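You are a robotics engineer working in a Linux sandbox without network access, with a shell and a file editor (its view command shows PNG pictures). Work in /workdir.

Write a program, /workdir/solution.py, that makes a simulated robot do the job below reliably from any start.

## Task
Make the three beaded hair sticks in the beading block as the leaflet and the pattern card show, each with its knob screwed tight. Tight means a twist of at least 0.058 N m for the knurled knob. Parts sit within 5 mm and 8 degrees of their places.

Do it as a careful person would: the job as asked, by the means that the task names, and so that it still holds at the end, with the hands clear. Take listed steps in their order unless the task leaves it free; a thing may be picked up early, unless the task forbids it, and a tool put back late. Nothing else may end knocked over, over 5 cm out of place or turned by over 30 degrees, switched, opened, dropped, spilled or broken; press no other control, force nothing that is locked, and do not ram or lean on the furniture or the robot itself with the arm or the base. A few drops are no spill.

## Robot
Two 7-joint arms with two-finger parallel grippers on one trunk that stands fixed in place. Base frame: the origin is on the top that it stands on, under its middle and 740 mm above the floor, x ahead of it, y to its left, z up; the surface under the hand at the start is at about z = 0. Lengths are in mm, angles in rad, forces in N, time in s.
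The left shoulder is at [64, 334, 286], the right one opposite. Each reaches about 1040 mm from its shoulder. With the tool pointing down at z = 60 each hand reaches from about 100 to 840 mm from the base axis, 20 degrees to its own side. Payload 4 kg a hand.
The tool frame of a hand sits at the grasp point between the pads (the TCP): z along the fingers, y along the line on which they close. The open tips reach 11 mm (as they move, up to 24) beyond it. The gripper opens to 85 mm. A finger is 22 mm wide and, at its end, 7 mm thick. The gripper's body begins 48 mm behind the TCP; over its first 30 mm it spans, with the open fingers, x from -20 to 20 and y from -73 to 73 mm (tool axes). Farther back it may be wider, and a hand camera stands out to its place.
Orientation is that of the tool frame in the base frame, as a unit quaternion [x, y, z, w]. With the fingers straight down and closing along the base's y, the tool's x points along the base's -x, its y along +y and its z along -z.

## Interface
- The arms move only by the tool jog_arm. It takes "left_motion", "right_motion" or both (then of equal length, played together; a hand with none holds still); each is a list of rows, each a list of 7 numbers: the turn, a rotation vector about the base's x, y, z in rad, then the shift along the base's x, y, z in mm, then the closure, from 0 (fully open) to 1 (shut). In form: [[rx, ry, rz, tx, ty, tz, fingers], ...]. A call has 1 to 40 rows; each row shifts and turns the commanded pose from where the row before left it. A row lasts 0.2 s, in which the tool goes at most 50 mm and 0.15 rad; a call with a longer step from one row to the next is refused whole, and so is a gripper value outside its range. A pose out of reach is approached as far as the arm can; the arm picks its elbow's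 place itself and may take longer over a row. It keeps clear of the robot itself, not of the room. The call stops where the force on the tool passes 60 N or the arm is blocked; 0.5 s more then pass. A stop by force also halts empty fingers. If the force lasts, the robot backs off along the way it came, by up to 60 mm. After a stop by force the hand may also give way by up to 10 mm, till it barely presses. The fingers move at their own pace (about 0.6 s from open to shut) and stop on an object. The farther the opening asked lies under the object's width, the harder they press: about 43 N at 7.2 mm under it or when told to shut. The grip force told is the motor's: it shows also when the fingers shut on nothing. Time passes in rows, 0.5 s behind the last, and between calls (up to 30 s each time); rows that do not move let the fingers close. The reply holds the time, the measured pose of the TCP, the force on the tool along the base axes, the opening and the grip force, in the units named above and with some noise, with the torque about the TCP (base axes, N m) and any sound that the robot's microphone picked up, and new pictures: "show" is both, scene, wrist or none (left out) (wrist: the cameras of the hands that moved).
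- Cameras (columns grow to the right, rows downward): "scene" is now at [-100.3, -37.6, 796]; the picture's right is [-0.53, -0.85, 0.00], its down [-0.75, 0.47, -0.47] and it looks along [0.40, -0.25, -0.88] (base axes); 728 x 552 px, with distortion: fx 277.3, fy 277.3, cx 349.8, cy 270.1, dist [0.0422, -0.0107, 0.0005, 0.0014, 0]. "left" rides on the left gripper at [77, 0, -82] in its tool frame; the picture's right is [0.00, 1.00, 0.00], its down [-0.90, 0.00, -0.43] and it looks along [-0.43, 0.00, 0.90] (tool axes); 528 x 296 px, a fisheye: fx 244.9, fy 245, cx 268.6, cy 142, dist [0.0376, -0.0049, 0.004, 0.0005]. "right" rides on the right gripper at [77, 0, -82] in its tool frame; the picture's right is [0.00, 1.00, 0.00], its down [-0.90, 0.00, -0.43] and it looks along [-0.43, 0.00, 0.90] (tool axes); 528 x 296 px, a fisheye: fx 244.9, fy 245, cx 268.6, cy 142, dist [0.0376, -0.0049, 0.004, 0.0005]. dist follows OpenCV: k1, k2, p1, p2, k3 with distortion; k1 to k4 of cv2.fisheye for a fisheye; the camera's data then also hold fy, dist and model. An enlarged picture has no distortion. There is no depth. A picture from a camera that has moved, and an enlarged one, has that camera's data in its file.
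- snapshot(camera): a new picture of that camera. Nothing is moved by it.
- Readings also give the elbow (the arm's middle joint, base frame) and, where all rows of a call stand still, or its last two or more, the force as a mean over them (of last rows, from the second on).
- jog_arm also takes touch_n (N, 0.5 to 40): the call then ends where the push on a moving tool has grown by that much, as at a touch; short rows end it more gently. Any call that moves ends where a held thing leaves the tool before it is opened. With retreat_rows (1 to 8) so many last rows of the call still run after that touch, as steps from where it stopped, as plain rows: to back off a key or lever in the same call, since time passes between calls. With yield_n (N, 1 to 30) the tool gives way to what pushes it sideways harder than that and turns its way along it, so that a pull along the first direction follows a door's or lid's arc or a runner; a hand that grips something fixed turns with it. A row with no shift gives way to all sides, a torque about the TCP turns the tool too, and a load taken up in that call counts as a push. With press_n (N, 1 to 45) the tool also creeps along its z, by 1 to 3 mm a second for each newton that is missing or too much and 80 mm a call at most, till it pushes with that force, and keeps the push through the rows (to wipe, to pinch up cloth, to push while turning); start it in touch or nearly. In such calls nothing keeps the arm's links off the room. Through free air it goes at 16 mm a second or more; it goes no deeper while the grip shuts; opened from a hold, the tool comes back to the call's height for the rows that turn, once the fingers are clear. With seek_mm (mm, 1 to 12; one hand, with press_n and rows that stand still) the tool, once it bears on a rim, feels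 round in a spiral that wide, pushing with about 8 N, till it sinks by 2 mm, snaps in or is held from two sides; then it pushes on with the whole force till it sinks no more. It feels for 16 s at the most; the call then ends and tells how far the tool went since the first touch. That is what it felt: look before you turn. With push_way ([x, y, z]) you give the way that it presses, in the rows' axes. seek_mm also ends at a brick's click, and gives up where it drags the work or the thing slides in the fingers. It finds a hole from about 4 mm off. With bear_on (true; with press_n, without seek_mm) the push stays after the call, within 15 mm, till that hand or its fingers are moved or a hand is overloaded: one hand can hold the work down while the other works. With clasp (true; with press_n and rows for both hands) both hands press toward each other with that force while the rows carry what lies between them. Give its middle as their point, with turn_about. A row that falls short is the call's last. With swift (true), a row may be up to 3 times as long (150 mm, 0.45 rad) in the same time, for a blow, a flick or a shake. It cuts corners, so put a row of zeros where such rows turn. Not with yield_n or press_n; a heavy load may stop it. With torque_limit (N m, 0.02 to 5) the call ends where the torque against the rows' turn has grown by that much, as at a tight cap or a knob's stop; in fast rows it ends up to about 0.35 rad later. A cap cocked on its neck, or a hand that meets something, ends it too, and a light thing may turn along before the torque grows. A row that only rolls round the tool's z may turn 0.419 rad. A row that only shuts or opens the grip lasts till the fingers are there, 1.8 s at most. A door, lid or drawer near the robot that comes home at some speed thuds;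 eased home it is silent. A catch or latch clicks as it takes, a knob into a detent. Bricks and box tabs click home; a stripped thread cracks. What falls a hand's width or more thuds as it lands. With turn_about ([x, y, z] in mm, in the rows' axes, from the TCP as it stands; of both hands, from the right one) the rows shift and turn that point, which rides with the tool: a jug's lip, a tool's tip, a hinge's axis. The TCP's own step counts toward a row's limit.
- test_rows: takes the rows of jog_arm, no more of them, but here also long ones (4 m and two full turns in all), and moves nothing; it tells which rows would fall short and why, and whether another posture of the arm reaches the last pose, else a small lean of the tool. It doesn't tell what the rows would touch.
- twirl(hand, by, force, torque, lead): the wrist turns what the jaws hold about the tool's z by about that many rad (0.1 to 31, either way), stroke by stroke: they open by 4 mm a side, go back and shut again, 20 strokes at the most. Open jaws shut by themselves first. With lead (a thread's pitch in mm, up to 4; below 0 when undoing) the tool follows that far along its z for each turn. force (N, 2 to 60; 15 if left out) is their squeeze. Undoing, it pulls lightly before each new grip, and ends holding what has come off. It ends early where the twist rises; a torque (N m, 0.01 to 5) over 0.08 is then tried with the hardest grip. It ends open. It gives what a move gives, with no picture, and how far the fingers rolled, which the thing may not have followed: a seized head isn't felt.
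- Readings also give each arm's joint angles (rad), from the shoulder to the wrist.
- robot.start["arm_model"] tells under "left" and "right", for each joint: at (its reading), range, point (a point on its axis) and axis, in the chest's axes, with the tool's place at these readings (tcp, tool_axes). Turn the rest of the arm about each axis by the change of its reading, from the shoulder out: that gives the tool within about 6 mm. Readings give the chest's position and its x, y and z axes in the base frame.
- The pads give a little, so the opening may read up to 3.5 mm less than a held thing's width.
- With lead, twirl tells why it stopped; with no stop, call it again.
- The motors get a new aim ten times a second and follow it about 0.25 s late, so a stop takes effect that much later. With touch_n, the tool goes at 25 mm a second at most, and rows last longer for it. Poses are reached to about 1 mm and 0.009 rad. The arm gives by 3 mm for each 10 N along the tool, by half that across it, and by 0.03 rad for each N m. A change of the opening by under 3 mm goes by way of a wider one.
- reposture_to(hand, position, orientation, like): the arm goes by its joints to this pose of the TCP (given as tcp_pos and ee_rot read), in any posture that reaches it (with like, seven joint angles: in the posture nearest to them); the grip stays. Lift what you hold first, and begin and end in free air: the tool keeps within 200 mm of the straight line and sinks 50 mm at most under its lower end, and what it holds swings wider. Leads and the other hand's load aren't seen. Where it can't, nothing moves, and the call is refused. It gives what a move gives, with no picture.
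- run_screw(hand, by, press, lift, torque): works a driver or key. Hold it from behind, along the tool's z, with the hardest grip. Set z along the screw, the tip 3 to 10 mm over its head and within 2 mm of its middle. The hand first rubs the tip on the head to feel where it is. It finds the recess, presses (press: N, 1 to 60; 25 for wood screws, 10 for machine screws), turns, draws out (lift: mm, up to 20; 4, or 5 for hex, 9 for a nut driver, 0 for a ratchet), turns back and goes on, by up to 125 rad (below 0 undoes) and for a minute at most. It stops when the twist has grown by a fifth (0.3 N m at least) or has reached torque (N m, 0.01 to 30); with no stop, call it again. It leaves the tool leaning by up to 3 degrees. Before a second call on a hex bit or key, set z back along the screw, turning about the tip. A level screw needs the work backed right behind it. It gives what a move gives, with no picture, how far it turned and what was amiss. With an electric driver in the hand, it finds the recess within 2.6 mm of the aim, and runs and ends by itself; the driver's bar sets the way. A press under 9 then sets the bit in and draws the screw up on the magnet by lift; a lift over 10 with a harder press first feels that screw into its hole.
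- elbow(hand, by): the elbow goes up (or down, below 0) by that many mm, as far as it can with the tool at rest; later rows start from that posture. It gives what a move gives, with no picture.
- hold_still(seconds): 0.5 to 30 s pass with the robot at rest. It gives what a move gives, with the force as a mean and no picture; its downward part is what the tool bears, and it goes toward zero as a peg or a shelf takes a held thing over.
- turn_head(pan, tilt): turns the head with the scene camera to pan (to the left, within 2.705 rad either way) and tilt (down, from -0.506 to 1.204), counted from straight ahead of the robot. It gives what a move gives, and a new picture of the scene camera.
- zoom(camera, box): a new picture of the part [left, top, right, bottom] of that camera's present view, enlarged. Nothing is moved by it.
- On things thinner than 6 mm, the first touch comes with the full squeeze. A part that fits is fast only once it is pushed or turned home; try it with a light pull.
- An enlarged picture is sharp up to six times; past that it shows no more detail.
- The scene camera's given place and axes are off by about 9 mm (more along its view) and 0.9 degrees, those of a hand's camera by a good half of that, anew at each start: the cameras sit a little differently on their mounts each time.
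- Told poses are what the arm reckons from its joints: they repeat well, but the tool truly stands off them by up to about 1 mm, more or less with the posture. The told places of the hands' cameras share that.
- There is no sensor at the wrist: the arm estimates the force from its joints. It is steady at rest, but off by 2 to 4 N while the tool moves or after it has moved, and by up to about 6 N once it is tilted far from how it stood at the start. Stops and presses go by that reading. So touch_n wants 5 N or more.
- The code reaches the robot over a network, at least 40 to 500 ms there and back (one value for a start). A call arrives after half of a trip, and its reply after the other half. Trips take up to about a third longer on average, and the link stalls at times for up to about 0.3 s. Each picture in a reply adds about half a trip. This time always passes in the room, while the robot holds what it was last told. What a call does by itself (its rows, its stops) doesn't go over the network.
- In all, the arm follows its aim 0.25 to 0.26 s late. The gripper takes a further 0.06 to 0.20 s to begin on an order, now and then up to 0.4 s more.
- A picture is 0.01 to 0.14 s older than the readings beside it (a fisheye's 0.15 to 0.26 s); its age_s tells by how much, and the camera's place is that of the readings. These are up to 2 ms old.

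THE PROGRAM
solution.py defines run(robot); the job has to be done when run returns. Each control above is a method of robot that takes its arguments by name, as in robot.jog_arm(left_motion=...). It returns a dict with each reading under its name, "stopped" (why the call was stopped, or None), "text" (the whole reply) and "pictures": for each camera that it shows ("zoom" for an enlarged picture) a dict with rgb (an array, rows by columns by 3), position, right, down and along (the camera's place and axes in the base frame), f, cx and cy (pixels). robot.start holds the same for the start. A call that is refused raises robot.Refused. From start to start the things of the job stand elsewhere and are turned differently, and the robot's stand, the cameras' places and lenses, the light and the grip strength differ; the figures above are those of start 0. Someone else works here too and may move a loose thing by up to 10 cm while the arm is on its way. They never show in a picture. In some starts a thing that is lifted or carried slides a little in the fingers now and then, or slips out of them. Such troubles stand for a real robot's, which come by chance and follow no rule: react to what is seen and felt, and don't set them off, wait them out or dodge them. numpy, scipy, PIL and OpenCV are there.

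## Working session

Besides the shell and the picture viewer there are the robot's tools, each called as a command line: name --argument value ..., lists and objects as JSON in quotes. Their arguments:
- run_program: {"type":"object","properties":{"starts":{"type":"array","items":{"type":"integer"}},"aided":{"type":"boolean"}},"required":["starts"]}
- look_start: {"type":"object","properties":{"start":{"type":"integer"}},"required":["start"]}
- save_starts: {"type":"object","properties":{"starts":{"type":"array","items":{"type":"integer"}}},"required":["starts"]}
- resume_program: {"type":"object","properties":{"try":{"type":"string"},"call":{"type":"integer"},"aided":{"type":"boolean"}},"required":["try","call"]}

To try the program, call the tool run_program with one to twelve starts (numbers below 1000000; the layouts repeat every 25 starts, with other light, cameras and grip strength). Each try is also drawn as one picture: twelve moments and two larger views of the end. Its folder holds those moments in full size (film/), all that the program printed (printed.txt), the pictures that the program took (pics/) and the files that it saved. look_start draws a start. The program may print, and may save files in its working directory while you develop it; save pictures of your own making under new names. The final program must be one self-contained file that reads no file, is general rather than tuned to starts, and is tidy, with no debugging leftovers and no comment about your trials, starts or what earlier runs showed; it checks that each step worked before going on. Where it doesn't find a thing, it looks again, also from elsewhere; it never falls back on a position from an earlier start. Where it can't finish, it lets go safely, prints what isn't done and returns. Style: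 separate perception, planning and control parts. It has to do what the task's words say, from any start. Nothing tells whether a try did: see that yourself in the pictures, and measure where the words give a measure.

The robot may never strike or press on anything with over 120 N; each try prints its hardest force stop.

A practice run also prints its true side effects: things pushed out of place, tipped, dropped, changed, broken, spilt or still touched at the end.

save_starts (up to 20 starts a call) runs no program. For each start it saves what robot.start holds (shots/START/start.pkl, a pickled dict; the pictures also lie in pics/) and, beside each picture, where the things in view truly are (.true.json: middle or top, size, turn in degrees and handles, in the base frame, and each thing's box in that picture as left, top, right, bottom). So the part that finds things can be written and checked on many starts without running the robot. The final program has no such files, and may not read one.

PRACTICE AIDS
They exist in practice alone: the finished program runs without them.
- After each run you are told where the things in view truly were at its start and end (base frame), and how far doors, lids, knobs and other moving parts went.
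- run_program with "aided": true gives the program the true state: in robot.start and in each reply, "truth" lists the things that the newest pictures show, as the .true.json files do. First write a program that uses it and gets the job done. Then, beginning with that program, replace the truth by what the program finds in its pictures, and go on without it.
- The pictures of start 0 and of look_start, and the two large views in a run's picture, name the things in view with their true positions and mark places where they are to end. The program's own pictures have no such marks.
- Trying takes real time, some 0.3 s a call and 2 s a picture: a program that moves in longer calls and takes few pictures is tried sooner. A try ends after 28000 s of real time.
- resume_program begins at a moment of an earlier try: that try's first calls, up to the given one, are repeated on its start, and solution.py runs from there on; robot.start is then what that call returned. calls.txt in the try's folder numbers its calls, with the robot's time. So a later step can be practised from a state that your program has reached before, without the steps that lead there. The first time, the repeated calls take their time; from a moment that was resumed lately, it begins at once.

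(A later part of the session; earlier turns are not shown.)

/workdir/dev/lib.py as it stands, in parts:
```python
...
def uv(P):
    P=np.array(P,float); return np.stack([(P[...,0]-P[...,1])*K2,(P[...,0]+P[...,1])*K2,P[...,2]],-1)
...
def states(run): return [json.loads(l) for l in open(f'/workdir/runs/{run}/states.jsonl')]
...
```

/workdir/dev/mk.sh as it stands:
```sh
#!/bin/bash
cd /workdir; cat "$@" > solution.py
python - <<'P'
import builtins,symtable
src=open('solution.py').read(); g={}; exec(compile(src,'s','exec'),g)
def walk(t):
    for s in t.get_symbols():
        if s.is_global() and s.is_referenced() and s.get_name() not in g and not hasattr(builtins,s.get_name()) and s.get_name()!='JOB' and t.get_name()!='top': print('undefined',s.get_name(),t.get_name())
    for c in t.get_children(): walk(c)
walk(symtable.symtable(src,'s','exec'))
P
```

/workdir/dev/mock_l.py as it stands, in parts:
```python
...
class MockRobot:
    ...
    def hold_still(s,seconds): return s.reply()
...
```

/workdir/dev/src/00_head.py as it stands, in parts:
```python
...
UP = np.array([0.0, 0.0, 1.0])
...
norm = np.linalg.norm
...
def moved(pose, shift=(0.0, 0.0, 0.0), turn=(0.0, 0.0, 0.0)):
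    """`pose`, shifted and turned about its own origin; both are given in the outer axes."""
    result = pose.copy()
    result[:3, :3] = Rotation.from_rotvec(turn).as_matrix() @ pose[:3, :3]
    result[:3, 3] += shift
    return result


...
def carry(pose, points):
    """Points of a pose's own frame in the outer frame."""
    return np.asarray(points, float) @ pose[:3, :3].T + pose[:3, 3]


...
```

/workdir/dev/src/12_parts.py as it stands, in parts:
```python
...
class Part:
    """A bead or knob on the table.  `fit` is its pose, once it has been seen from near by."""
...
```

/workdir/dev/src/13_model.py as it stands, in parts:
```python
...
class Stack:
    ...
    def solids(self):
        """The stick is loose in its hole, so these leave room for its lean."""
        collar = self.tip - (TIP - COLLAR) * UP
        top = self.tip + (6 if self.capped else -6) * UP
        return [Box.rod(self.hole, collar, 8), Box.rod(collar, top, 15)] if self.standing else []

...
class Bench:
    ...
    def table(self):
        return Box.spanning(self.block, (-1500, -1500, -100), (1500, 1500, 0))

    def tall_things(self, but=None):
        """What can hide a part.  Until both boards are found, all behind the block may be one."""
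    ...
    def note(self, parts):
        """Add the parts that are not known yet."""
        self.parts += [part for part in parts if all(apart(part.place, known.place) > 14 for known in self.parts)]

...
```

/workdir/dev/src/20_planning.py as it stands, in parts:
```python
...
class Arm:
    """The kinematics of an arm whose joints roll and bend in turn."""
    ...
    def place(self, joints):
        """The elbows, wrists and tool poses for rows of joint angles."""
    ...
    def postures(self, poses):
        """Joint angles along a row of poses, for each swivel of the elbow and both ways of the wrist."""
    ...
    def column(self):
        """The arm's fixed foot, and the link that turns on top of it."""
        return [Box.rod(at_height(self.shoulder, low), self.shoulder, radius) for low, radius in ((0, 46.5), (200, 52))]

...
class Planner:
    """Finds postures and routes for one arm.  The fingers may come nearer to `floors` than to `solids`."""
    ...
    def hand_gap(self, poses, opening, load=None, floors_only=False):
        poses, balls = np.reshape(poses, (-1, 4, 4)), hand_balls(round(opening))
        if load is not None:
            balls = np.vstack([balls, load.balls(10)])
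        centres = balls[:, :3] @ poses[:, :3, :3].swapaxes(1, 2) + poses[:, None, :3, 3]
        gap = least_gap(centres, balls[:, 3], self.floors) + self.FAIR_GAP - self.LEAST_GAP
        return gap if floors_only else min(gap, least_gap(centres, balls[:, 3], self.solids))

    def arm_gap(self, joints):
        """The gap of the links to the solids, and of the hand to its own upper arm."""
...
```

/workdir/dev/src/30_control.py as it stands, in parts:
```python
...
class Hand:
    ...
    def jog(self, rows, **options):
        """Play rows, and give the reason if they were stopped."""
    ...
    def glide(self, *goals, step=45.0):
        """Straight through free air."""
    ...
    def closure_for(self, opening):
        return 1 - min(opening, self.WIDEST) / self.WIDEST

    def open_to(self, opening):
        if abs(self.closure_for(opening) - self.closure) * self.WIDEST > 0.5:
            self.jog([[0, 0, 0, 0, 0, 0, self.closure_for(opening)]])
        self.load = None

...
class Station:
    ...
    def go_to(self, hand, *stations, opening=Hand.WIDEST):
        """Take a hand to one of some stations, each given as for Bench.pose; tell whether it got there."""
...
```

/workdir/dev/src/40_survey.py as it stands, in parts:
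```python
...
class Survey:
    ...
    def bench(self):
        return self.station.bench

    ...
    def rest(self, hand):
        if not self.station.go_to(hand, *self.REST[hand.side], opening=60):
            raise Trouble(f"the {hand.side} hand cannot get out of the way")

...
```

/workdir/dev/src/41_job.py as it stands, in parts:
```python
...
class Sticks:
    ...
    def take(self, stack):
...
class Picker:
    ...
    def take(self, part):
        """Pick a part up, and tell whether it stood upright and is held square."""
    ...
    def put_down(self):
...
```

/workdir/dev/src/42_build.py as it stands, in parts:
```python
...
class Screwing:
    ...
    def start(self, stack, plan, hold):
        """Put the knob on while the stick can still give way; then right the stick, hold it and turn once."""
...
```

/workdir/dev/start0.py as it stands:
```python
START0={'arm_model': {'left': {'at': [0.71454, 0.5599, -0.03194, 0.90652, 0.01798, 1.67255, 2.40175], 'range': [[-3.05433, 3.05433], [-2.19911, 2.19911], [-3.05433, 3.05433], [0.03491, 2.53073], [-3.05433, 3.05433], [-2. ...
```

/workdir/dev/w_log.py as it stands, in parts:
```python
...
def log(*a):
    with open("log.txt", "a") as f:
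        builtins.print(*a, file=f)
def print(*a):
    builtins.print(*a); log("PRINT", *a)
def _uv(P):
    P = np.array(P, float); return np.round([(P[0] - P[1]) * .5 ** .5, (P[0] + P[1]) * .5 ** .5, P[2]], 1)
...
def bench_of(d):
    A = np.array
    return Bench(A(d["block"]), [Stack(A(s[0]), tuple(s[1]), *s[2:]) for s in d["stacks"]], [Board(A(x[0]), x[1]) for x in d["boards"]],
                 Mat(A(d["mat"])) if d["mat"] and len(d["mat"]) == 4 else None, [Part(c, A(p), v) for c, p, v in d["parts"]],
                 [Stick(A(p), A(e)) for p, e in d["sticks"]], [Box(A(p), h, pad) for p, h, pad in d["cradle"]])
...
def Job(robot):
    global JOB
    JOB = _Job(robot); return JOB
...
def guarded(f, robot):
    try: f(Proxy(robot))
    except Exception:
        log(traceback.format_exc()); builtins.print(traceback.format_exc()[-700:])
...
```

View /workdir/runs/031_start38/film.png

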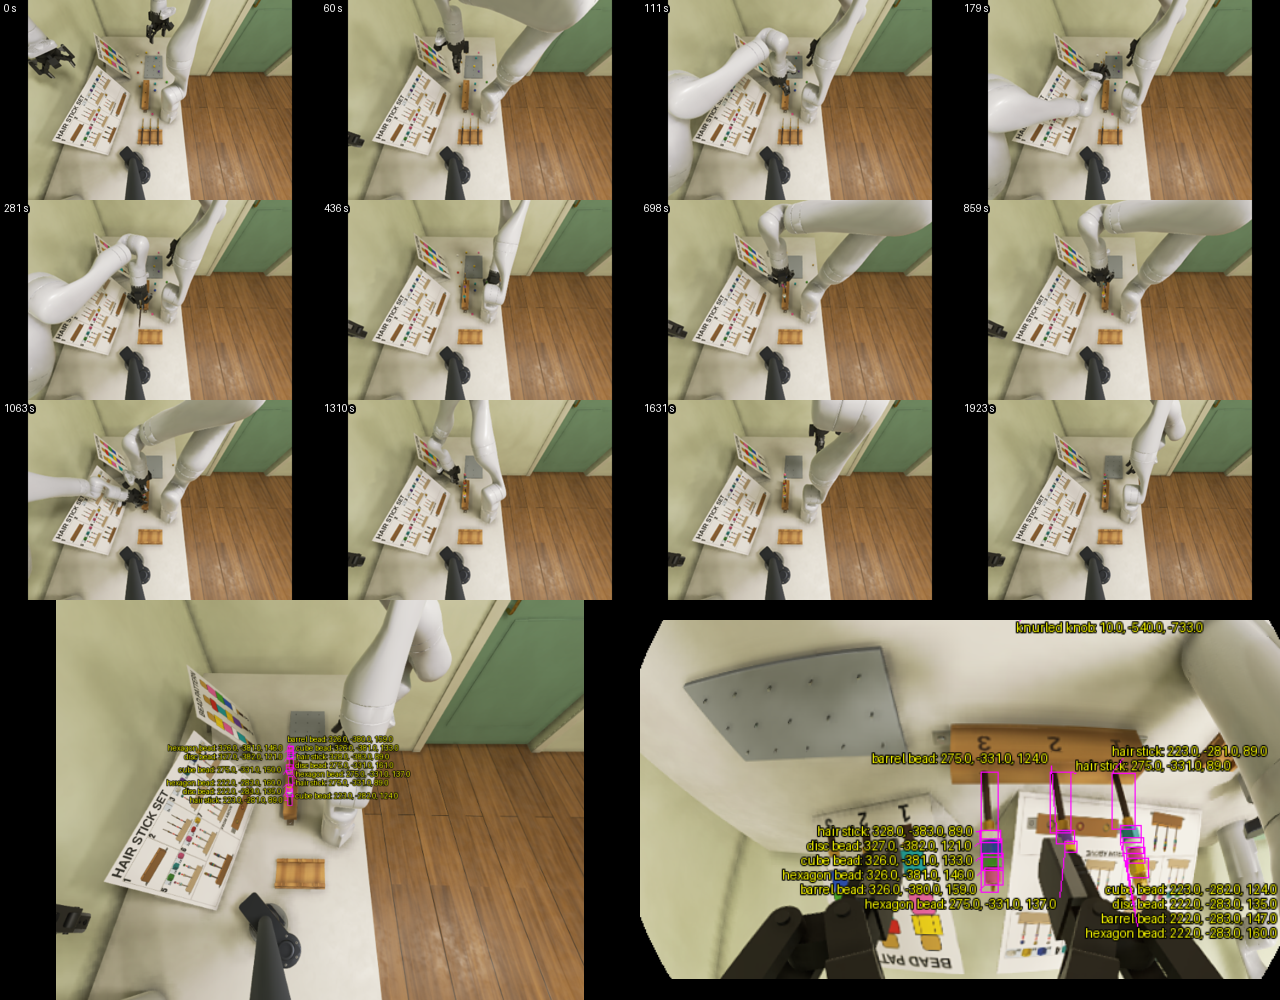

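```bash
cd /workdir; cat > dev/w_drop.py <<'E'

def experiment(robot):
    job = Job(robot); st = job.station; hand = st.right; picker = job.supply.picker
    job.survey.run(); bench = st.bench
    job.survey.rest(st.left)
    def truth():
        T = {}
        for cam in ("scene", "right"):
            for t in robot.snapshot(camera=cam).get("truth") or []:
                T[tuple(np.round(t["centre"]))] = t
        return list(T.values())
    todo = sorted(bench.parts, key=lambda p: p.colour)
    seed = int(robot.start["left_tcp_pos"][0]) 
    for k, part in enumerate(todo):
        if part not in bench.parts: continue
        try:
            picker.take(part)
            z, speed = [(65, 30), (130, 30), (215, 30), (215, 0)][(k + seed) % 4]
            y = -100 if speed else -10
            x = 130 if speed else 50
            if not st.go_to(hand, *[(x + 3 * speed, y, z, f, 0) for f in (-90, -45, 0, 45, 90)]):
                log("DROP no way"); picker.put_down(); continue
            before = truth()
            way = -bench.block[:3, 0] * speed
            c = hand.closure_for(hand.opening + 5)
            hand.jog([[0, 0, 0, *way, 1]] * 2 + [[0, 0, 0, *way, c]] * 2 + [[0, 0, 0, 0, 0, 0, c]] * 2)
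            hand.load = None
            hand.glide(moved(hand.aim, (300 - z) * UP)); robot.hold_still(seconds=2)
            after = truth()
            new = [t for t in after if all(norm(np.subtract(t["centre"], b["centre"])) > 4 for b in before) and "stick" not in t["name"]]
            log("DROP", part.colour, "z", z, "speed", speed, "at", _uv(carry(bench.block, (x, y, 0))), [(t["name"], _uv(t["centre"]).round().tolist(), t.get("tilt")) for t in new])
            for t in new:
                bench.note([Part("green", np.array(t["centre"], float), 50)])
        except Trouble as e:
            log("DROP trouble", e)
            if hand.load is not None:
                hand.open_to(40)
def run(robot): guarded(experiment, robot)
E
dev/mk.sh dev/src/*.py dev/w_log.py dev/w_drop.py
```

```text
(no output)
```

run_program --starts '[3,4,5,6]' --aided true

```text
start 3: the program ran to its end; ended at 644 s after 411 calls; force stops 0; side effects: sticks bead disc on the floor; picture: runs/032_start3/film.png
truly, at the start (base frame, mm): hair stick middle [29.0, -210.0, 20.0], turned 45.0 degrees; cube bead middle [605.0, -658.0, 7.0], turned 55.0 degrees; disc bead middle [462.0, -403.0, 5.0], turned 170.0 degrees; barrel bead middle [259.0, -616.0, 7.0], turned -149.0 degrees; hexagon bead middle [332.0, -680.0, 6.0], turned 58.0 degrees; hair stick middle [63.0, -176.0, 20.0], turned 45.0 degrees; barrel bead middle [245.0, -432.0, 7.0], turned -170.0 degrees; hexagon bead middle [281.0, -492.0, 6.0], turned 139.0 degrees; cube bead middle [391.0, -703.0, 7.0], turned 157.0 degrees; disc bead middle [134.0, -265.0, 5.0], turned -159.0 degrees; hair stick middle [97.0, -142.0, 20.0], turned 45.0 degrees; disc bead middle [587.0, -759.0, 5.0],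 turned -120.0 degrees; cube bead middle [404.0, -337.0, 7.0], turned -38.0 degrees; hexagon bead middle [540.0, -467.0, 6.0], turned -169.0 degrees; barrel bead middle [387.0, -553.0, 15.0], turned 55.0 degrees; knurled knob middle [210.0, -350.0, 8.0], turned -162.0 degrees
truly, at the end (base frame, mm): hair stick middle [29.0, -210.0, 20.0], turned 45.0 degrees; cube bead middle [294.0, -515.0, 7.0], turned -50.0 degrees; disc bead middle [276.0, -491.0, 5.0], turned 105.0 degrees; barrel bead middle [339.0, -238.0, 7.0], turned 75.0 degrees; hexagon bead middle [304.0, -374.0, 71.0], turned 90.0 degrees; hair stick middle [63.0, -176.0, 20.0], turned 45.0 degrees; barrel bead middle [262.0, -547.0, 8.0], turned -145.0 degrees; hexagon bead middle [221.0, -475.0, 6.0], turned -62.0 degrees; cube bead middle [358.0, -319.0, 7.0], turned 46.0 degrees; disc bead middle [-704.0, 1230.0, -735.0], turned 174.0 degrees; hair stick middle [97.0, -142.0, 20.0], turned 45.0 degrees; disc bead middle [303.0, -531.0, 9.0], turned 76.0 degrees; cube bead middle [315.0, -438.0, 7.0], turned -108.0 degrees; hexagon bead middle [240.0, -342.0, 9.0], turned 85.0 degrees; barrel bead middle [201.0, -441.0, 7.0], turned -31.0 degrees; knurled knob middle [287.0, -470.0, 7.0], turned 86.0 degrees

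start 4: the program ran to its end; ended at 613 s after 416 calls; force stops 0; side effects: sticks bead barrel on the floor; picture: runs/032_start4/film.png
truly, at the start (base frame, mm): hair stick middle [29.0, -210.0, 20.0], turned 45.0 degrees; cube bead middle [304.0, -451.0, 7.0], turned -169.0 degrees; disc bead middle [574.0, -766.0, 5.0], turned -27.0 degrees; barrel bead middle [505.0, -594.0, 15.0], turned 129.0 degrees; hexagon bead middle [348.0, -664.0, 6.0], turned 77.0 degrees; hair stick middle [63.0, -176.0, 20.0], turned 45.0 degrees; barrel bead middle [421.0, -332.0, 7.0], turned 159.0 degrees; hexagon bead middle [625.0, -676.0, 6.0], turned 95.0 degrees; cube bead middle [430.0, -715.0, 7.0], turned 162.0 degrees; disc bead middle [182.0, -411.0, 5.0], turned 119.0 degrees; hair stick middle [97.0, -142.0, 20.0], turned 45.0 degrees; disc bead middle [216.0, -356.0, 5.0], turned -65.0 degrees; cube bead middle [347.0, -293.0, 7.0], turned 161.0 degrees; hexagon bead middle [153.0, -516.0, 6.0], turned -115.0 degrees; barrel bead middle [157.0, -364.0, 7.0], turned -162.0 degrees; knurled knob middle [384.0, -695.0, 8.0], turned -49.0 degrees
truly, at the end (base frame, mm): hair stick middle [29.0, -210.0, 20.0], turned 45.0 degrees; cube bead middle [298.0, -494.0, 7.0], turned 176.0 degrees; disc bead middle [304.0, -375.0, 69.0], turned 3.0 degrees; barrel bead middle [448.0, -1041.0, -732.0], turned -17.0 degrees; hexagon bead middle [311.0, -510.0, 20.0], turned 90.0 degrees; hair stick middle [63.0, -176.0, 20.0], turned 45.0 degrees; barrel bead middle [288.0, -477.0, 7.0], turned 144.0 degrees; hexagon bead middle [297.0, -496.0, 20.0], turned 89.0 degrees; cube bead middle [309.0, -508.0, 7.0], turned 180.0 degrees; disc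 bead middle [333.0, -377.0, 55.0], turned 26.0 degrees; hair stick middle [97.0, -142.0, 20.0], turned 45.0 degrees; disc bead middle [216.0, -356.0, 5.0], turned -65.0 degrees; cube bead middle [303.0, -375.0, 57.0], turned 131.0 degrees; hexagon bead middle [470.0, -400.0, 6.0], turned 31.0 degrees; barrel bead middle [298.0, -562.0, 8.0], turned 133.0 degrees; knurled knob middle [351.0, -461.0, 8.0], turned -22.0 degrees

start 5: the program ran to its end; ended at 591 s after 426 calls; force stops 0; side effects: none; picture: runs/032_start5/film.png
truly, at the start (base frame, mm): hair stick middle [29.0, -210.0, 20.0], turned 45.0 degrees; cube bead middle [256.0, -576.0, 7.0], turned 16.0 degrees; disc bead middle [222.0, -404.0, 5.0], turned 152.0 degrees; barrel bead middle [369.0, -336.0, 7.0], turned 149.0 degrees; hexagon bead middle [262.0, -526.0, 6.0], turned 29.0 degrees; hair stick middle [63.0, -176.0, 20.0], turned 45.0 degrees; barrel bead middle [559.0, -717.0, 7.0], turned 14.0 degrees; hexagon bead middle [314.0, -459.0, 6.0], turned -49.0 degrees; cube bead middle [409.0, -493.0, 15.0], turned -22.0 degrees; disc bead middle [473.0, -600.0, 13.0], turned -155.0 degrees; hair stick middle [97.0, -142.0, 20.0], turned 45.0 degrees; disc bead middle [495.0, -469.0, 5.0], turned 127.0 degrees; cube bead middle [332.0, -290.0, 7.0], turned -136.0 degrees; hexagon bead middle [344.0, -665.0, 6.0], turned -94.0 degrees; barrel bead middle [114.0, -430.0, 7.0], turned -130.0 degrees; knurled knob middle [434.0, -362.0, 8.0], turned 103.0 degrees
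truly, at the end (base frame, mm): hair stick middle [29.0, -210.0, 20.0], turned 45.0 degrees; cube bead middle [256.0, -553.0, 7.0], turned -110.0 degrees; disc bead middle [347.0, -399.0, 55.0], turned -42.0 degrees; barrel bead middle [296.0, -530.0, 8.0], turned -87.0 degrees; hexagon bead middle [203.0, -308.0, 6.0], turned 139.0 degrees; hair stick middle [63.0, -176.0, 20.0], turned 45.0 degrees; barrel bead middle [292.0, -366.0, 57.0], turned 27.0 degrees; hexagon bead middle [102.0, -344.0, 8.0], turned -35.0 degrees; cube bead middle [305.0, -421.0, 7.0], turned 104.0 degrees; disc bead middle [367.0, -520.0, 13.0], turned -45.0 degrees; hair stick middle [97.0, -142.0, 20.0], turned 45.0 degrees; disc bead middle [320.0, -515.0, 16.0], turned 49.0 degrees; cube bead middle [307.0, -504.0, 7.0], turned -177.0 degrees; hexagon bead middle [383.0, -708.0, 6.0], turned -95.0 degrees; barrel bead middle [260.0, -457.0, 8.0], turned -145.0 degrees; knurled knob middle [239.0, -450.0, 7.0], turned 93.0 degrees

start 6: the program ran to its end; ended at 672 s after 441 calls; force stops 0; side effects: sticks knob on the floor; picture: runs/032_start6/film.png
truly, at the start (base frame, mm): hair stick middle [29.0, -210.0, 20.0], turned 45.0 degrees; cube bead middle [522.0, -472.0, 7.0], turned -55.0 degrees; disc bead middle [196.0, -372.0, 5.0], turned 160.0 degrees; barrel bead middle [352.0, -533.0, 15.0], turned 101.0 degrees; hexagon bead middle [389.0, -567.0, 14.0], turned -19.0 degrees; hair stick middle [63.0, -176.0, 20.0], turned 45.0 degrees; barrel bead middle [460.0, -638.0, 15.0], turned -136.0 degrees; hexagon bead middle [145.0, -360.0, 6.0], turned -70.0 degrees; cube bead middle [491.0, -613.0, 15.0], turned 164.0 degrees; disc bead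 middle [253.0, -219.0, 5.0], turned -177.0 degrees; hair stick middle [97.0, -142.0, 20.0], turned 45.0 degrees; disc bead middle [347.0, -321.0, 5.0], turned -2.0 degrees; cube bead middle [197.0, -435.0, 7.0], turned 63.0 degrees; hexagon bead middle [411.0, -491.0, 14.0], turned 49.0 degrees; barrel bead middle [284.0, -472.0, 7.0], turned -147.0 degrees; knurled knob middle [248.0, -531.0, 8.0], turned -23.0 degrees
truly, at the end (base frame, mm):
```

```bash
cd /workdir; for s in 3 4 5 6; do echo == $s; grep "^DROP\|PRINT" runs/032_start$s/log.txt | cut -c1-230; done
```

```text
== 3
DROP blue z 215 speed 30 at [ 559.3 -139.4    0.2] [('cube bead', [532.0, -87.0, 7.0], 180), ('knurled knob', [777.0, -131.0, 16.0], 0)]
DROP brass z 215 speed 0 at [479.3 -49.4   0.2] []
DROP brass z 65 speed 30 at [ 559.3 -139.4    0.2] [('hexagon bead', [535.0, -157.0, 6.0], 0), ('knurled knob', [535.0, -129.0, 7.0], 88)]
DROP brass z 130 speed 30 at [ 559.3 -139.4    0.2] []
DROP green z 215 speed 30 at [ 559.3 -139.4    0.2] [('hexagon bead', [492.0, -180.0, 6.0], 0), ('hexagon bead', [412.0, -72.0, 9.0], 90)]
DROP pink z 215 speed 0 at [479.3 -49.4   0.2] [('barrel bead', [479.0, -50.0, 72.0], 0)]
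DROP pink z 65 speed 30 at [ 559.3 -139.4    0.2] [('barrel bead', [454.0, -170.0, 7.0], 180)]
DROP purple z 130 speed 30 at [ 559.3 -139.4    0.2] [('barrel bead', [572.0, -202.0, 8.0], 90)]
DROP red z 215 speed 30 at [ 559.3 -139.4    0.2] [('disc bead', [-1368.0, 372.0, -735.0], 180)]
DROP teal z 215 speed 0 at [479.3 -49.4   0.2] [('barrel bead', [408.0, 71.0, 7.0], 180), ('cube bead', [479.0, 28.0, 7.0], 90)]
DROP teal z 65 speed 30 at [ 559.3 -139.4    0.2] [('cube bead', [577.0, -157.0, 7.0], 90)]
DROP white z 130 speed 30 at [ 559.3 -139.4    0.2] [('cube bead', [572.0, -156.0, 7.0], 90), ('disc bead', [590.0, -161.0, 9.0], 142)]
DROP white z 215 speed 30 at [ 559.3 -139.4    0.2] [('disc bead', [542.0, -152.0, 5.0], 0)]
DROP yellow z 215 speed 0 at [479.3 -49.4   0.2] [('hexagon bead', [479.0, -50.0, 71.0], 0)]
DROP trouble the yellow part is not where it was
== 4
DROP blue z 215 speed 0 at [479.9 -50.4   0.2] [('cube bead', [480.0, -50.0, 57.0], 0)]
DROP brass z 65 speed 30 at [ 560.1 -140.2    0.2] [('knurled knob', [571.0, -141.0, 8.0], 0)]
DROP brass z 130 speed 30 at [ 560.1 -140.2    0.2] []
DROP brass z 215 speed 30 at [ 560.1 -140.2    0.2] [('knurled knob', [642.0, -246.0, 8.0], 0)]
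DROP green z 215 speed 0 at [479.9 -50.4   0.2] [('barrel bead', [528.0, 74.0, 7.0], 0), ('hexagon bead', [615.0, 50.0, 6.0], 0)]
DROP pink z 65 speed 30 at [ 560.1 -140.2    0.2] [('barrel bead', [1053.0, -419.0, -732.0], 90), ('knurled knob', [574.0, -78.0, 8.0], 0)]
DROP pink z 130 speed 30 at [ 560.1 -140.2    0.2] [('barrel bead', [608.0, -187.0, 8.0], 90)]
DROP purple z 215 speed 30 at [ 560.1 -140.2    0.2] [('barrel bead', [541.0, -134.0, 7.0], 0)]
DROP red z 215 speed 0 at [479.9 -50.4   0.2] [('disc bead', [502.0, -31.0, 55.0], 180)]
DROP teal z 65 speed 30 at [ 560.1 -140.2    0.2] [('cube bead', [578.0, -141.0, 7.0], 0)]
DROP teal z 130 speed 30 at [ 560.1 -140.2    0.2] [('cube bead', [560.0, -139.0, 7.0], 0)]
DROP trouble the white part is not where it was
DROP white z 215 speed 0 at [479.9 -50.4   0.2] [('disc bead', [480.0, -50.0, 69.0], 0)]
DROP yellow z 65 speed 30 at [ 560.1 -140.2    0.2] [('hexagon bead', [580.0, -141.0, 20.0], 0)]
DROP yellow z 130 speed 30 at [ 560.1 -140.2    0.2] [('hexagon bead', [561.0, -141.0, 20.0], 0)]
== 5
DROP blue z 65 speed 30 at [ 559.6 -139.6    0. ] [('cube bead', [568.0, -140.0, 7.0], 0)]
DROP brass z 130 speed 30 at [ 559.6 -139.6    0. ] []
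DROP brass z 215 speed 30 at [ 559.6 -139.6    0. ] [('cube bead', [574.0, -140.0, 7.0], 0), ('knurled knob', [487.0, -149.0, 7.0], 90)]
DROP brass z 215 speed 0 at [479.4 -49.8   0. ] [('disc bead', [434.0, -132.0, 5.0], 0)]
DROP trouble the fingers did not shut on what they went for
DROP pink z 130 speed 30 at [ 559.6 -139.6    0. ] [('barrel bead', [584.0, -166.0, 8.0], 90)]
DROP pink z 215 speed 30 at [ 559.6 -139.6    0. ] [('barrel bead', [507.0, -139.0, 8.0], 90)]
DROP purple z 215 speed 0 at [479.4 -49.8   0. ] [('barrel bead', [479.0, -49.0, 57.0], 0)]
DROP red z 65 speed 30 at [ 559.6 -139.6    0. ] [('disc bead', [619.0, -122.0, 13.0], 180)]
DROP teal z 130 speed 30 at [ 559.6 -139.6    0. ] [('cube bead', [572.0, -210.0, 7.0], 0), ('disc bead', [627.0, -108.0, 13.0], 180)]
DROP teal z 215 speed 30 at [ 559.6 -139.6    0. ] [('cube bead', [513.0, -82.0, 7.0], 90)]
DROP white z 215 speed 0 at [479.4 -49.8   0. ] [('disc bead', [528.0, -37.0, 55.0], 180), ('barrel bead', [466.0, -52.0, 57.0], 0)]
DROP white z 65 speed 30 at [ 559.6 -139.6    0. ] [('disc bead', [590.0, -138.0, 16.0], 60)]
DROP trouble the white part is not where it was
DROP yellow z 215 speed 30 at [ 559.6 -139.6    0. ] [('hexagon bead', [370.0, -83.0, 6.0], 180)]
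DROP yellow z 215 speed 0 at [479.4 -49.8   0. ] [('hexagon bead', [361.0, -74.0, 6.0], 180), ('hexagon bead', [315.0, -171.0, 8.0], 90)]
== 6
DROP blue z 130 speed 30 at [ 559.7 -139.5    0.1] [('cube bead', [608.0, -141.0, 15.0], 90)]
DROP brass z 215 speed 30 at [ 559.7 -139.5    0.1] []
DROP brass z 215 speed 0 at [479.6 -49.6   0.1] []
DROP brass z 65 speed 30 at [ 559.7 -139.5    0.1] [('knurled knob', [565.0, -139.0, 8.0], 0)]
DROP green z 130 speed 30 at [ 559.7 -139.5    0.1] [('hexagon bead', [565.0, -139.0, 21.0], 0)]
DROP pink z 215 speed 30 at [ 559.7 -139.5    0.1] [('hexagon bead', [530.0, -127.0, 6.0], 180), ('barrel bead', [514.0, -114.0, 7.0], 0)]
DROP pink z 215 speed 0 at [479.6 -49.6   0.1] [('barrel bead', [480.0, -54.0, 57.0], 0)]
DROP purple z 65 speed 30 at [ 559.7 -139.5    0.1] [('barrel bead', [580.0, -146.0, 7.0], 0)]
DROP red z 130 speed 30 at [ 559.7 -139.5    0.1] [('disc bead', [366.0, -102.0, 5.0], 180), ('hexagon bead', [525.0, -127.0, 6.0], 180)]
DROP teal z 215 speed 30 at [ 559.7 -139.5    0.1] []
DROP teal z 215 speed 0 at [479.6 -49.6   0.1] []
DROP white z 65 speed 30 at [ 559.7 -139.5    0.1] []
DROP white z 130 speed 30 at [ 559.7 -139.5    0.1] []
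DROP trouble the white part is not where it was
DROP yellow z 215 speed 0 at [479.6 -49.6   0.1] []
DROP yellow z 65 speed 30 at [ 559.7 -139.5    0.1] []
```

```bash
cd /workdir; grep -n "in the way" runs/031_start40/log.txt; for n in $(grep -n "in the way" runs/031_start40/log.txt | cut -d: -f1); do sed -n $((n-13)),$((n+1))p runs/031_start40/log.txt | grep -v "is_shown\|hold_\|test_" | cut -c1-235; echo; done
```

```text
632:PRINT trying again: something is in the way of the fingers
653:PRINT trying again: something is in the way of the fingers
 499 t= 793.1 cpu= 0.8 repos r [] [ 521.8 -102.9  195.9] o=28.1 g=0 F=[ 1.3 -2.8 -3. ] q=[-0.37, 0.04, 0.08, 2.22, -0.0, 0.87, -1.38] dq=0.08 reach<take<go_for<fetch<add_bead
 501 t= 794.8 cpu= 0.0 jog_a r [1] [ 521.8 -103.1  195.9] o=31.2 g=0 F=[ 1.4 -2.9 -2.4] open_to<reach<take<go_for<fetch<add_bead
 502 t= 796.3 cpu= 0.0 jog_a r [3] [ 521.2 -103.7   81.3] o=31.2 g=0 F=[ 1.  -1.5 -1. ] glide<reach<take<go_for<fetch<add_bead
 504 t= 797.6 cpu= 0.0 zoom r [[221, 112, 309, 200]] close_up<examine<take<go_for<fetch<add_bead
      * measure_part ('red', array([518.5, -97.3,   4.5]), ('red', 'q=0.77 at=[518.6 -97.2   4.5] axis=[0.0, 0.0, 1.0]'), 'TRUE disc bead [518.3 -98.3   5. ] tilt 0 yaw -4.0')
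 506 t= 800.0 cpu= 0.0 jog_a r [1] [ 521.7 -103.4   81.4] o=31.2 g=0 F=[ 1.7 -1.7 -1.1] glide<reach<take<go_for<fetch<add_bead
 507 t= 801.9 cpu= 0.0 jog_a r [12, 8] [ 522.3 -102.9   67.5] o=31.2 g=0 F=[ 1.9 -1.4 -1.2] STOP stopped in row 5 (right hand): the force on the tool changed feel_to<pick_up<take<go_for<fetch<add_bead
 508 t= 805.7 cpu= 0.0 jog_a r [21, 6] [ 522.5 -102.9   41.6] o=31.2 g=0 F=[ 1.1 -1.7 -1.1] STOP stopped in row 15 (right hand): the force on the tool change feel_to<pick_up<take<go_for<fetch<add_bead
 509 t= 807.7 cpu= 0.0 jog_a r [6] [ 521.3 -103.   196.6] o=31.2 g=0 F=[ 2.  -2.  -1.7] glide<pick_up<take<go_for<fetch<add_bead
PRINT trying again: something is in the way of the fingers
 510 t= 810.7 cpu= 0.5 repos r [] [ 533.2 -153.4  194.4] o=31.2 g=0 F=[ 2.3 -0.4 -1.1] q=[-0.98, 0.15, 0.03, 2.18, -0.36, 1.01, -0.85] dq=0.03 reach<take<go_for<fetch<add_bead

 515 t= 818.2 cpu= 0.7 repos r [] [ 518.7 -105.   196. ] o=28.1 g=0 F=[ 0.1 -2.  -1.9] q=[-0.58, 0.04, -0.13, 2.22, 0.0, 0.88, -1.9] dq=0.13 reach<take<go_for<fetch<add_bead
 517 t= 819.9 cpu= 0.0 jog_a r [1] [ 518.8 -104.   195.9] o=31.2 g=0 F=[ 0.5 -2.8 -0.7] open_to<reach<take<go_for<fetch<add_bead
 518 t= 821.3 cpu= 0.0 jog_a r [3] [ 518.2 -104.6   81.8] o=31.2 g=0 F=[ 1.1 -2.4 -0.5] glide<reach<take<go_for<fetch<add_bead
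 520 t= 822.5 cpu= 0.0 zoom r [[221, 111, 309, 199]] close_up<examine<take<go_for<fetch<add_bead
      * measure_part ('red', array([518.6, -97.4,   4.5]), ('red', 'q=0.76 at=[518.7 -97.3   4.5] axis=[0.0, 0.0, 1.0]'), 'TRUE disc bead [518.3 -98.3   5. ] tilt 0 yaw -4.0')
 522 t= 824.9 cpu= 0.0 jog_a r [1] [ 518.6 -104.7   81.5] o=31.2 g=0 F=[ 0.9 -1.  -2.5] glide<reach<take<go_for<fetch<add_bead
 523 t= 826.7 cpu= 0.0 jog_a r [12, 8] [ 519.2 -103.7   67.8] o=31.2 g=0 F=[ 1.  -1.8  0.4] STOP stopped in row 5 (right hand): the force on the tool changed feel_to<pick_up<take<go_for<fetch<add_bead
 524 t= 828.1 cpu= 0.0 jog_a r [21, 6] [ 519.5 -104.2   67.6] o=31.2 g=0 F=[ 1.5 -1.7  2. ] STOP stopped in row 3 (right hand): the force on the tool changed feel_to<pick_up<take<go_for<fetch<add_bead
 525 t= 829.8 cpu= 0.0 jog_a r [5] [ 518.  -104.   196.5] o=31.2 g=0 F=[ 1.3 -2.6 -2.7] glide<pick_up<take<go_for<fetch<add_bead
PRINT trying again: something is in the way of the fingers
```

```bash
cd /workdir; for s in 3 4 5; do for n in $(grep -n "DROP trouble" runs/032_start$s/log.txt | cut -d: -f1); do echo "== $s"; sed -n $((n-14)),$((n))p runs/032_start$s/log.txt | grep "measure_part\|jog_a\|DROP" | cut -c1-235; echo; done; done
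```

```text
== 3
DROP yellow z 215 speed 0 at [479.3 -49.4   0.2] [('hexagon bead', [479.0, -50.0, 71.0], 0)]
 404 t= 636.5 cpu= 0.0 jog_a r [1] [479.1 -49.5 300.3] o=28.1 g=0 F=[ 0.4 -0.4  1.2] open_to<reach<take<experiment<guarded<run<_run_code<_run_module_as_main
 405 t= 638.9 cpu= 0.0 jog_a r [4] [ 545.8 -147.7  207.3] o=28.1 g=0 F=[-0.3 -0.1 -0.1] glide<reach<take<experiment<guarded<run<_run_code<_run_module_as_main
      * measure_part ('yellow', array([ 545.7, -148. ,    7. ]), None, 'TRUE disc bead [ 542.4 -152.     5. ] tilt 0 yaw 105.0')
 408 t= 641.9 cpu= 0.2 jog_a r [1] [ 545.8 -147.7  207.3] o=28.1 g=0 F=[-0.3  0.   0.1] glide<examine<take<experiment<guarded<run<_run_code<_run_module_as_main
DROP trouble the yellow part is not where it was

== 4
      * measure_part ('white', array([404.1, -99.5,   9. ]), ('white', 'q=0.50 at=[404.7 -98.9   4.5] axis=[0.0, 0.0, 1.0]'), 'TRUE disc bead [404.5 -99.    5. ] tilt 0 yaw -65.0')
 341 t= 516.0 cpu= 0.0 jog_a r [1] [419.3 -43.  198.5] o=31.6 g=0 F=[ 0.8  0.3 -0.4] open_to<reach<take<experiment<guarded<run<_run_code<_run_module_as_main
 342 t= 517.5 cpu= 0.0 jog_a r [3] [404.5 -71.3  78.8] o=31.6 g=0 F=[ 0.4  0.  -0.8] glide<reach<take<experiment<guarded<run<_run_code<_run_module_as_main
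      * measure_part ('white', array([404.7, -98.9,   4.5]), None, 'TRUE disc bead [404.5 -99.    5. ] tilt 0 yaw -65.0')
 345 t= 520.5 cpu= 0.1 jog_a r [3] [404.5 -21.8 182.8] o=31.6 g=0 F=[-1.1 -1.  -1.4] glide<examine<take<experiment<guarded<run<_run_code<_run_module_as_main
DROP trouble the white part is not where it was

== 5
      * measure_part ('green', array([ 713.6, -226.1,    7. ]), ('green', 'q=0.67 at=[ 713.3 -227.2    6. ] axis=[0.0, 0.0, 1.0]'), 'TRUE hexagon bead [ 713.5 -227.     6. ] tilt 0 yaw -94.0')
 176 t= 261.4 cpu= 0.0 jog_a r [4] [ 713.5 -227.2   81.3] o=28.1 g=0 F=[-0.7 -0.3 -1. ] glide<reach<take<experiment<guarded<run<_run_code<_run_module_as_main
      * measure_part ('green', array([ 713.3, -227.2,    6. ]), ('green', 'q=0.70 at=[ 713.4 -227.1    6. ] axis=[0.0, 0.0, 1.0]'), 'TRUE hexagon bead [ 713.5 -227.     6. ] tilt 0 yaw -94.0')
 180 t= 264.5 cpu= 0.0 jog_a r [1] [ 713.3 -227.1   81.7] o=28.1 g=0 F=[-0.2 -1.2 -2. ] glide<reach<take<experiment<guarded<run<_run_code<_run_module_as_main
 181 t= 267.6 cpu= 0.0 jog_a r [12, 8] [ 713.1 -226.5   25.5] o=28.1 g=0 F=[-1.4 -1.  -1.3] feel_to<pick_up<take<experiment<guarded<run<_run_code<_run_module_as_main
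 182 t= 269.1 cpu= 0.0 jog_a r [1] [ 713.3 -226.6   26.5] o=0.0 g=35 F=[-1.2 -0.8 -2.2] grip<pick_up<take<experiment<guarded<run<_run_code<_run_module_as_main
 183 t= 270.2 cpu= 0.0 jog_a r [1] [ 713.3 -226.5   26.5] o=28.1 g=0 F=[-1.  -1.1 -2.4] open_to<pick_up<take<experiment<guarded<run<_run_code<_run_module_as_main
 184 t= 272.2 cpu= 0.0 jog_a r [6] [ 713.7 -226.6  197.1] o=28.1 g=0 F=[-0.5 -1.3 -2.9] glide<pick_up<take<experiment<guarded<run<_run_code<_run_module_as_main
DROP trouble the fingers did not shut on what they went for

== 5
DROP white z 65 speed 30 at [ 559.6 -139.6    0. ] [('disc bead', [590.0, -138.0, 16.0], 60)]
 373 t= 529.5 cpu= 0.0 jog_a r [1] [ 443.6 -360.7  177.4] o=28.5 g=0 F=[ 1.  -0.4 -0.8] open_to<reach<take<experiment<guarded<run<_run_code<_run_module_as_main
      * measure_part ('white', array([ 374.3, -291.9,    9. ]), None, 'TRUE knurled knob [ 487.2 -149.2    7. ] tilt 90 yaw 93.0')
 376 t= 532.0 cpu= 0.2 jog_a r [1] [ 443.6 -360.7  177.4] o=28.5 g=0 F=[ 0.5 -0.8 -0.4] glide<examine<take<experiment<guarded<run<_run_code<_run_module_as_main
DROP trouble the white part is not where it was
```

```bash
cd /workdir; cat > dev/t_40.py <<'E'
exec(open('/workdir/dev/lib.py').read())
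a=Arm(START0,'right'); print(a.range, a.lengths, uv(a.shoulder))
S=states('031_start40'); d=[s for s in S if s['call']<499][-1]; b=bench_of(d)
print([(uv(s.hole),s.beads) for s in b.stacks])
for q,z in (([-0.37,0.04,0.08,2.22,-0.0,0.87,-1.38],(67.5,41.6,24)),([-0.58,0.04,-0.13,2.22,0.0,0.88,-1.9],(67.7,24))):
    p=a.place(np.array(q))[2][0]; print(uv(p[:3,3]),'x axis',uv(p[:3,0]))
    for zz in z:
        pp=moved(p,(zz-p[2,3])*UP); J=a.postures(pp[None])[:,0]; j=J[np.argmin(np.abs(J-q).sum(1))]
        pl=Planner(a,j,[s for st in b.stacks for s in st.solids()],[b.table()])
        print(zz,j,'sticks',pl.hand_gap(pp,31),'tall',Planner(a,j,b.tall_things(),[b.table()]).hand_gap(pp,31),'col',Planner(a,j,a.column(),[b.table()]).hand_gap(pp,31),'arm',pl.arm_gap(j))
E
python dev/t_40.py; sed -n 654,680p runs/031_start40/log.txt | grep -v "is_shown\|hold_\|test_" | cut -c1-235; grep -c "STOP.*pick_up" runs/03[012]*/log.txt; grep -h "STOP.*pick_up" runs/03[012]*/log.txt | cut -c1-150
```

```text
[[-3.05  3.05]
 [-2.2   2.2 ]
 [-3.05  3.05]
 [ 0.03  2.53]
 [-3.05  3.05]
 [-2.04  2.04]
 [-3.05  3.05]] [420.76 314.44 309.5 ] [ 275.77 -191.06  285.9 ]
[(array([354.82, -39.19,  50.  ]), 4), (array([429.82, -39.11,  50.  ]), 3), (array([504.82, -39.04,  50.  ]), 3)]
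[ 524.29 -104.72  196.93] x axis [ 0.5  -0.86  0.01]
67.5 [-0.45  0.39 -0.    2.43  0.01  0.31 -1.39] sticks 10.358071675933743 tall 10.358071675933743 col 40.0 arm 40.0
41.6 [-0.45  0.48 -0.    2.45  0.02  0.2  -1.4 ] sticks 9.193999786745465 tall 9.193999786745465 col 24.331963286173476 arm 40.0
24 [-0.45  0.55 -0.    2.47  0.03  0.12 -1.41] sticks 6.731963286173482 tall 6.731963286173482 col 6.731963286173482 arm 40.0
[ 521.16 -105.07  196.96] x axis [ 0.01 -1.   -0.01]
67.7 [-0.45  0.39 -0.    2.43 -0.02  0.32 -1.88] sticks 10.784765248059983 tall 10.784765248059983 col 40.0 arm 40.0
24 [-0.45  0.55 -0.    2.47 -0.04  0.13 -1.86] sticks 6.981385443122839 tall 6.981385443122839 col 6.981385443122839 arm 40.0
 527 t= 832.1 cpu= 0.0 jog_a r [1] [ 518.2 -104.2  196.1] o=28.1 g=0 F=[ 1.2 -2.4 -2.8] open_to<reach<take<go_for<fetch<add_bead
 528 t= 833.9 cpu= 0.0 jog_a r [4] [ 534.2 -153.7  194.3] o=28.1 g=0 F=[ 2.3 -0.4 -1.8] glide<reach<take<go_for<fetch<add_bead
 530 t= 835.2 cpu= 0.0 zoom r [[223, 46, 311, 134]] close_up<examine<take<go_for<fetch<add_bead
      * measure_part ('red', array([518.7, -97.3,   4.5]), ('red', 'q=0.76 at=[518.4 -97.5   4.5] axis=[0.0, 0.0, 1.0]'), 'TRUE disc bead [518.3 -98.3   5. ] tilt 0 yaw -4.0')
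 531 t= 843.8 cpu= 1.8 repos r [] [ 515.3 -103.7  196.1] o=28.1 g=0 F=[ 0.9 -3.1 -2.4] q=[1.0, 0.29, 1.75, 2.26, -0.35, 0.96, -1.91] dq=0.14 reach<take<go_for<fetch<add_bead
 533 t= 845.5 cpu= 0.0 jog_a r [1] [ 515.2 -103.5  196.1] o=31.2 g=0 F=[ 0.3 -3.1 -1.6] open_to<reach<take<go_for<fetch<add_bead
 534 t= 846.9 cpu= 0.0 jog_a r [3] [ 515.3 -103.2   81.1] o=31.2 g=0 F=[ 1.  -2.2  0.2] glide<reach<take<go_for<fetch<add_bead
 536 t= 848.1 cpu= 0.0 zoom r [[222, 112, 310, 200]] close_up<examine<take<go_for<fetch<add_bead
      * measure_part ('red', array([518.4, -97.5,   4.5]), ('red', 'q=0.72 at=[518.5 -97.3   4.5] axis=[0.0, 0.0, 1.0]'), 'TRUE disc bead [518.3 -98.3   5. ] tilt 0 yaw -4.0')
 538 t= 851.1 cpu= 0.0 jog_a r [1] [ 515.  -103.    81.3] o=31.2 g=0 F=[ 2.3 -2.8  0.7] glide<reach<take<go_for<fetch<add_bead
 539 t= 854.3 cpu= 0.0 jog_a r [12, 8] [ 514.4 -103.7   25.9] o=31.2 g=0 F=[ 1.  -1.3  1.3] feel_to<pick_up<take<go_for<fetch<add_bead
 540 t= 855.7 cpu= 0.0 jog_a r [1] [ 514.5 -103.7   26. ] o=18.3 g=26 F=[ 1.4 -1.2  0.8] grip<pick_up<take<go_for<fetch<add_bead
 541 t= 857.6 cpu= 0.0 jog_a r [6] [ 514.8 -103.7  196. ] o=18.3 g=26 F=[ 2.4 -1.6 -2.4] glide<pick_up<take<go_for<fetch<add_bead
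   REFUSED reposture_to right reach<come_over<add_bead [525.3 -57.4 271.2] [0.82, 0.04, 1.52, 2.04, -0.4, 1.2, -1.6] it found no way there; nothing moved
 542 t= 859.5 cpu= 0.0 repos r [] [514.8 -83.4 229.1] o=18.3 g=26 F=[ 0.5 -3.2 -2.6] q=[1.0, 0.23, 1.84, 2.18, -0.42, 1.14, -1.62] dq=0.19 reach<come_over<add_bead
   REFUSED reposture_to right reach<come_over<add_bead [525.3 -57.4 271.2] [0.82, 0.04, 1.52, 2.04, -0.4, 1.2, -1.6] it found no way there; nothing moved
 543 t= 861.1 cpu= 0.0 repos r [] [515.1 -77.3 247.6] o=18.3 g=26 F=[ 1.2 -3.  -3. ] q=[1.0, 0.2, 1.88, 2.14, -0.45, 1.22, -1.49] dq=0.20 reach<come_over<add_bead
   REFUSED reposture_to right reach<come_over<add_bead [525.3 -57.4 271.2] [0.82, 0.04, 1.52, 2.04, -0.4, 1.2, -1.6] it found no way there; nothing moved
 544 t= 862.5 cpu= 0.0 repos r [] [513.8 -75.9 257.6] o=18.3 g=26 F=[ 1.4 -2.3 -3.5] q=[0.98, 0.2, 1.91, 2.12, -0.48, 1.28, -1.39] dq=0.21 reach<come_over<add_bead
   REFUSED reposture_to right reach<come_over<add_bead [525.3 -57.4 271.2] [0.82, 0.04, 1.52, 2.04, -0.4, 1.2, -1.6] it found no way there; nothing moved
runs/030_start0/log.txt:0
runs/030_start12/log.txt:0
runs/030_start2/log.txt:0
runs/030_start9/log.txt:1
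runs/031_start38/log.txt:0
runs/031_start39/log.txt:0
runs/031_start40/log.txt:4
runs/031_start41/log.txt:0
runs/032_start3/log.txt:0
runs/032_start4/log.txt:0
runs/032_start5/log.txt:0
runs/032_start6/log.txt:0
 372 t= 560.8 cpu= 0.0 jog_a r [11, 8] [566.8 -65.1  54.3] o=27.5 g=0 F=[-0.9  0.4 -0.8] STOP stopped in row 7 (right hand): the force on the tool cha
 507 t= 801.9 cpu= 0.0 jog_a r [12, 8] [ 522.3 -102.9   67.5] o=31.2 g=0 F=[ 1.9 -1.4 -1.2] STOP stopped in row 5 (right hand): the force on the tool 
 508 t= 805.7 cpu= 0.0 jog_a r [21, 6] [ 522.5 -102.9   41.6] o=31.2 g=0 F=[ 1.1 -1.7 -1.1] STOP stopped in row 15 (right hand): the force on the tool
 523 t= 826.7 cpu= 0.0 jog_a r [12, 8] [ 519.2 -103.7   67.8] o=31.2 g=0 F=[ 1.  -1.8  0.4] STOP stopped in row 5 (right hand): the force on the tool 
 524 t= 828.1 cpu= 0.0 jog_a r [21, 6] [ 519.5 -104.2   67.6] o=31.2 g=0 F=[ 1.5 -1.7  2. ] STOP stopped in row 3 (right hand): the force on the tool 
```

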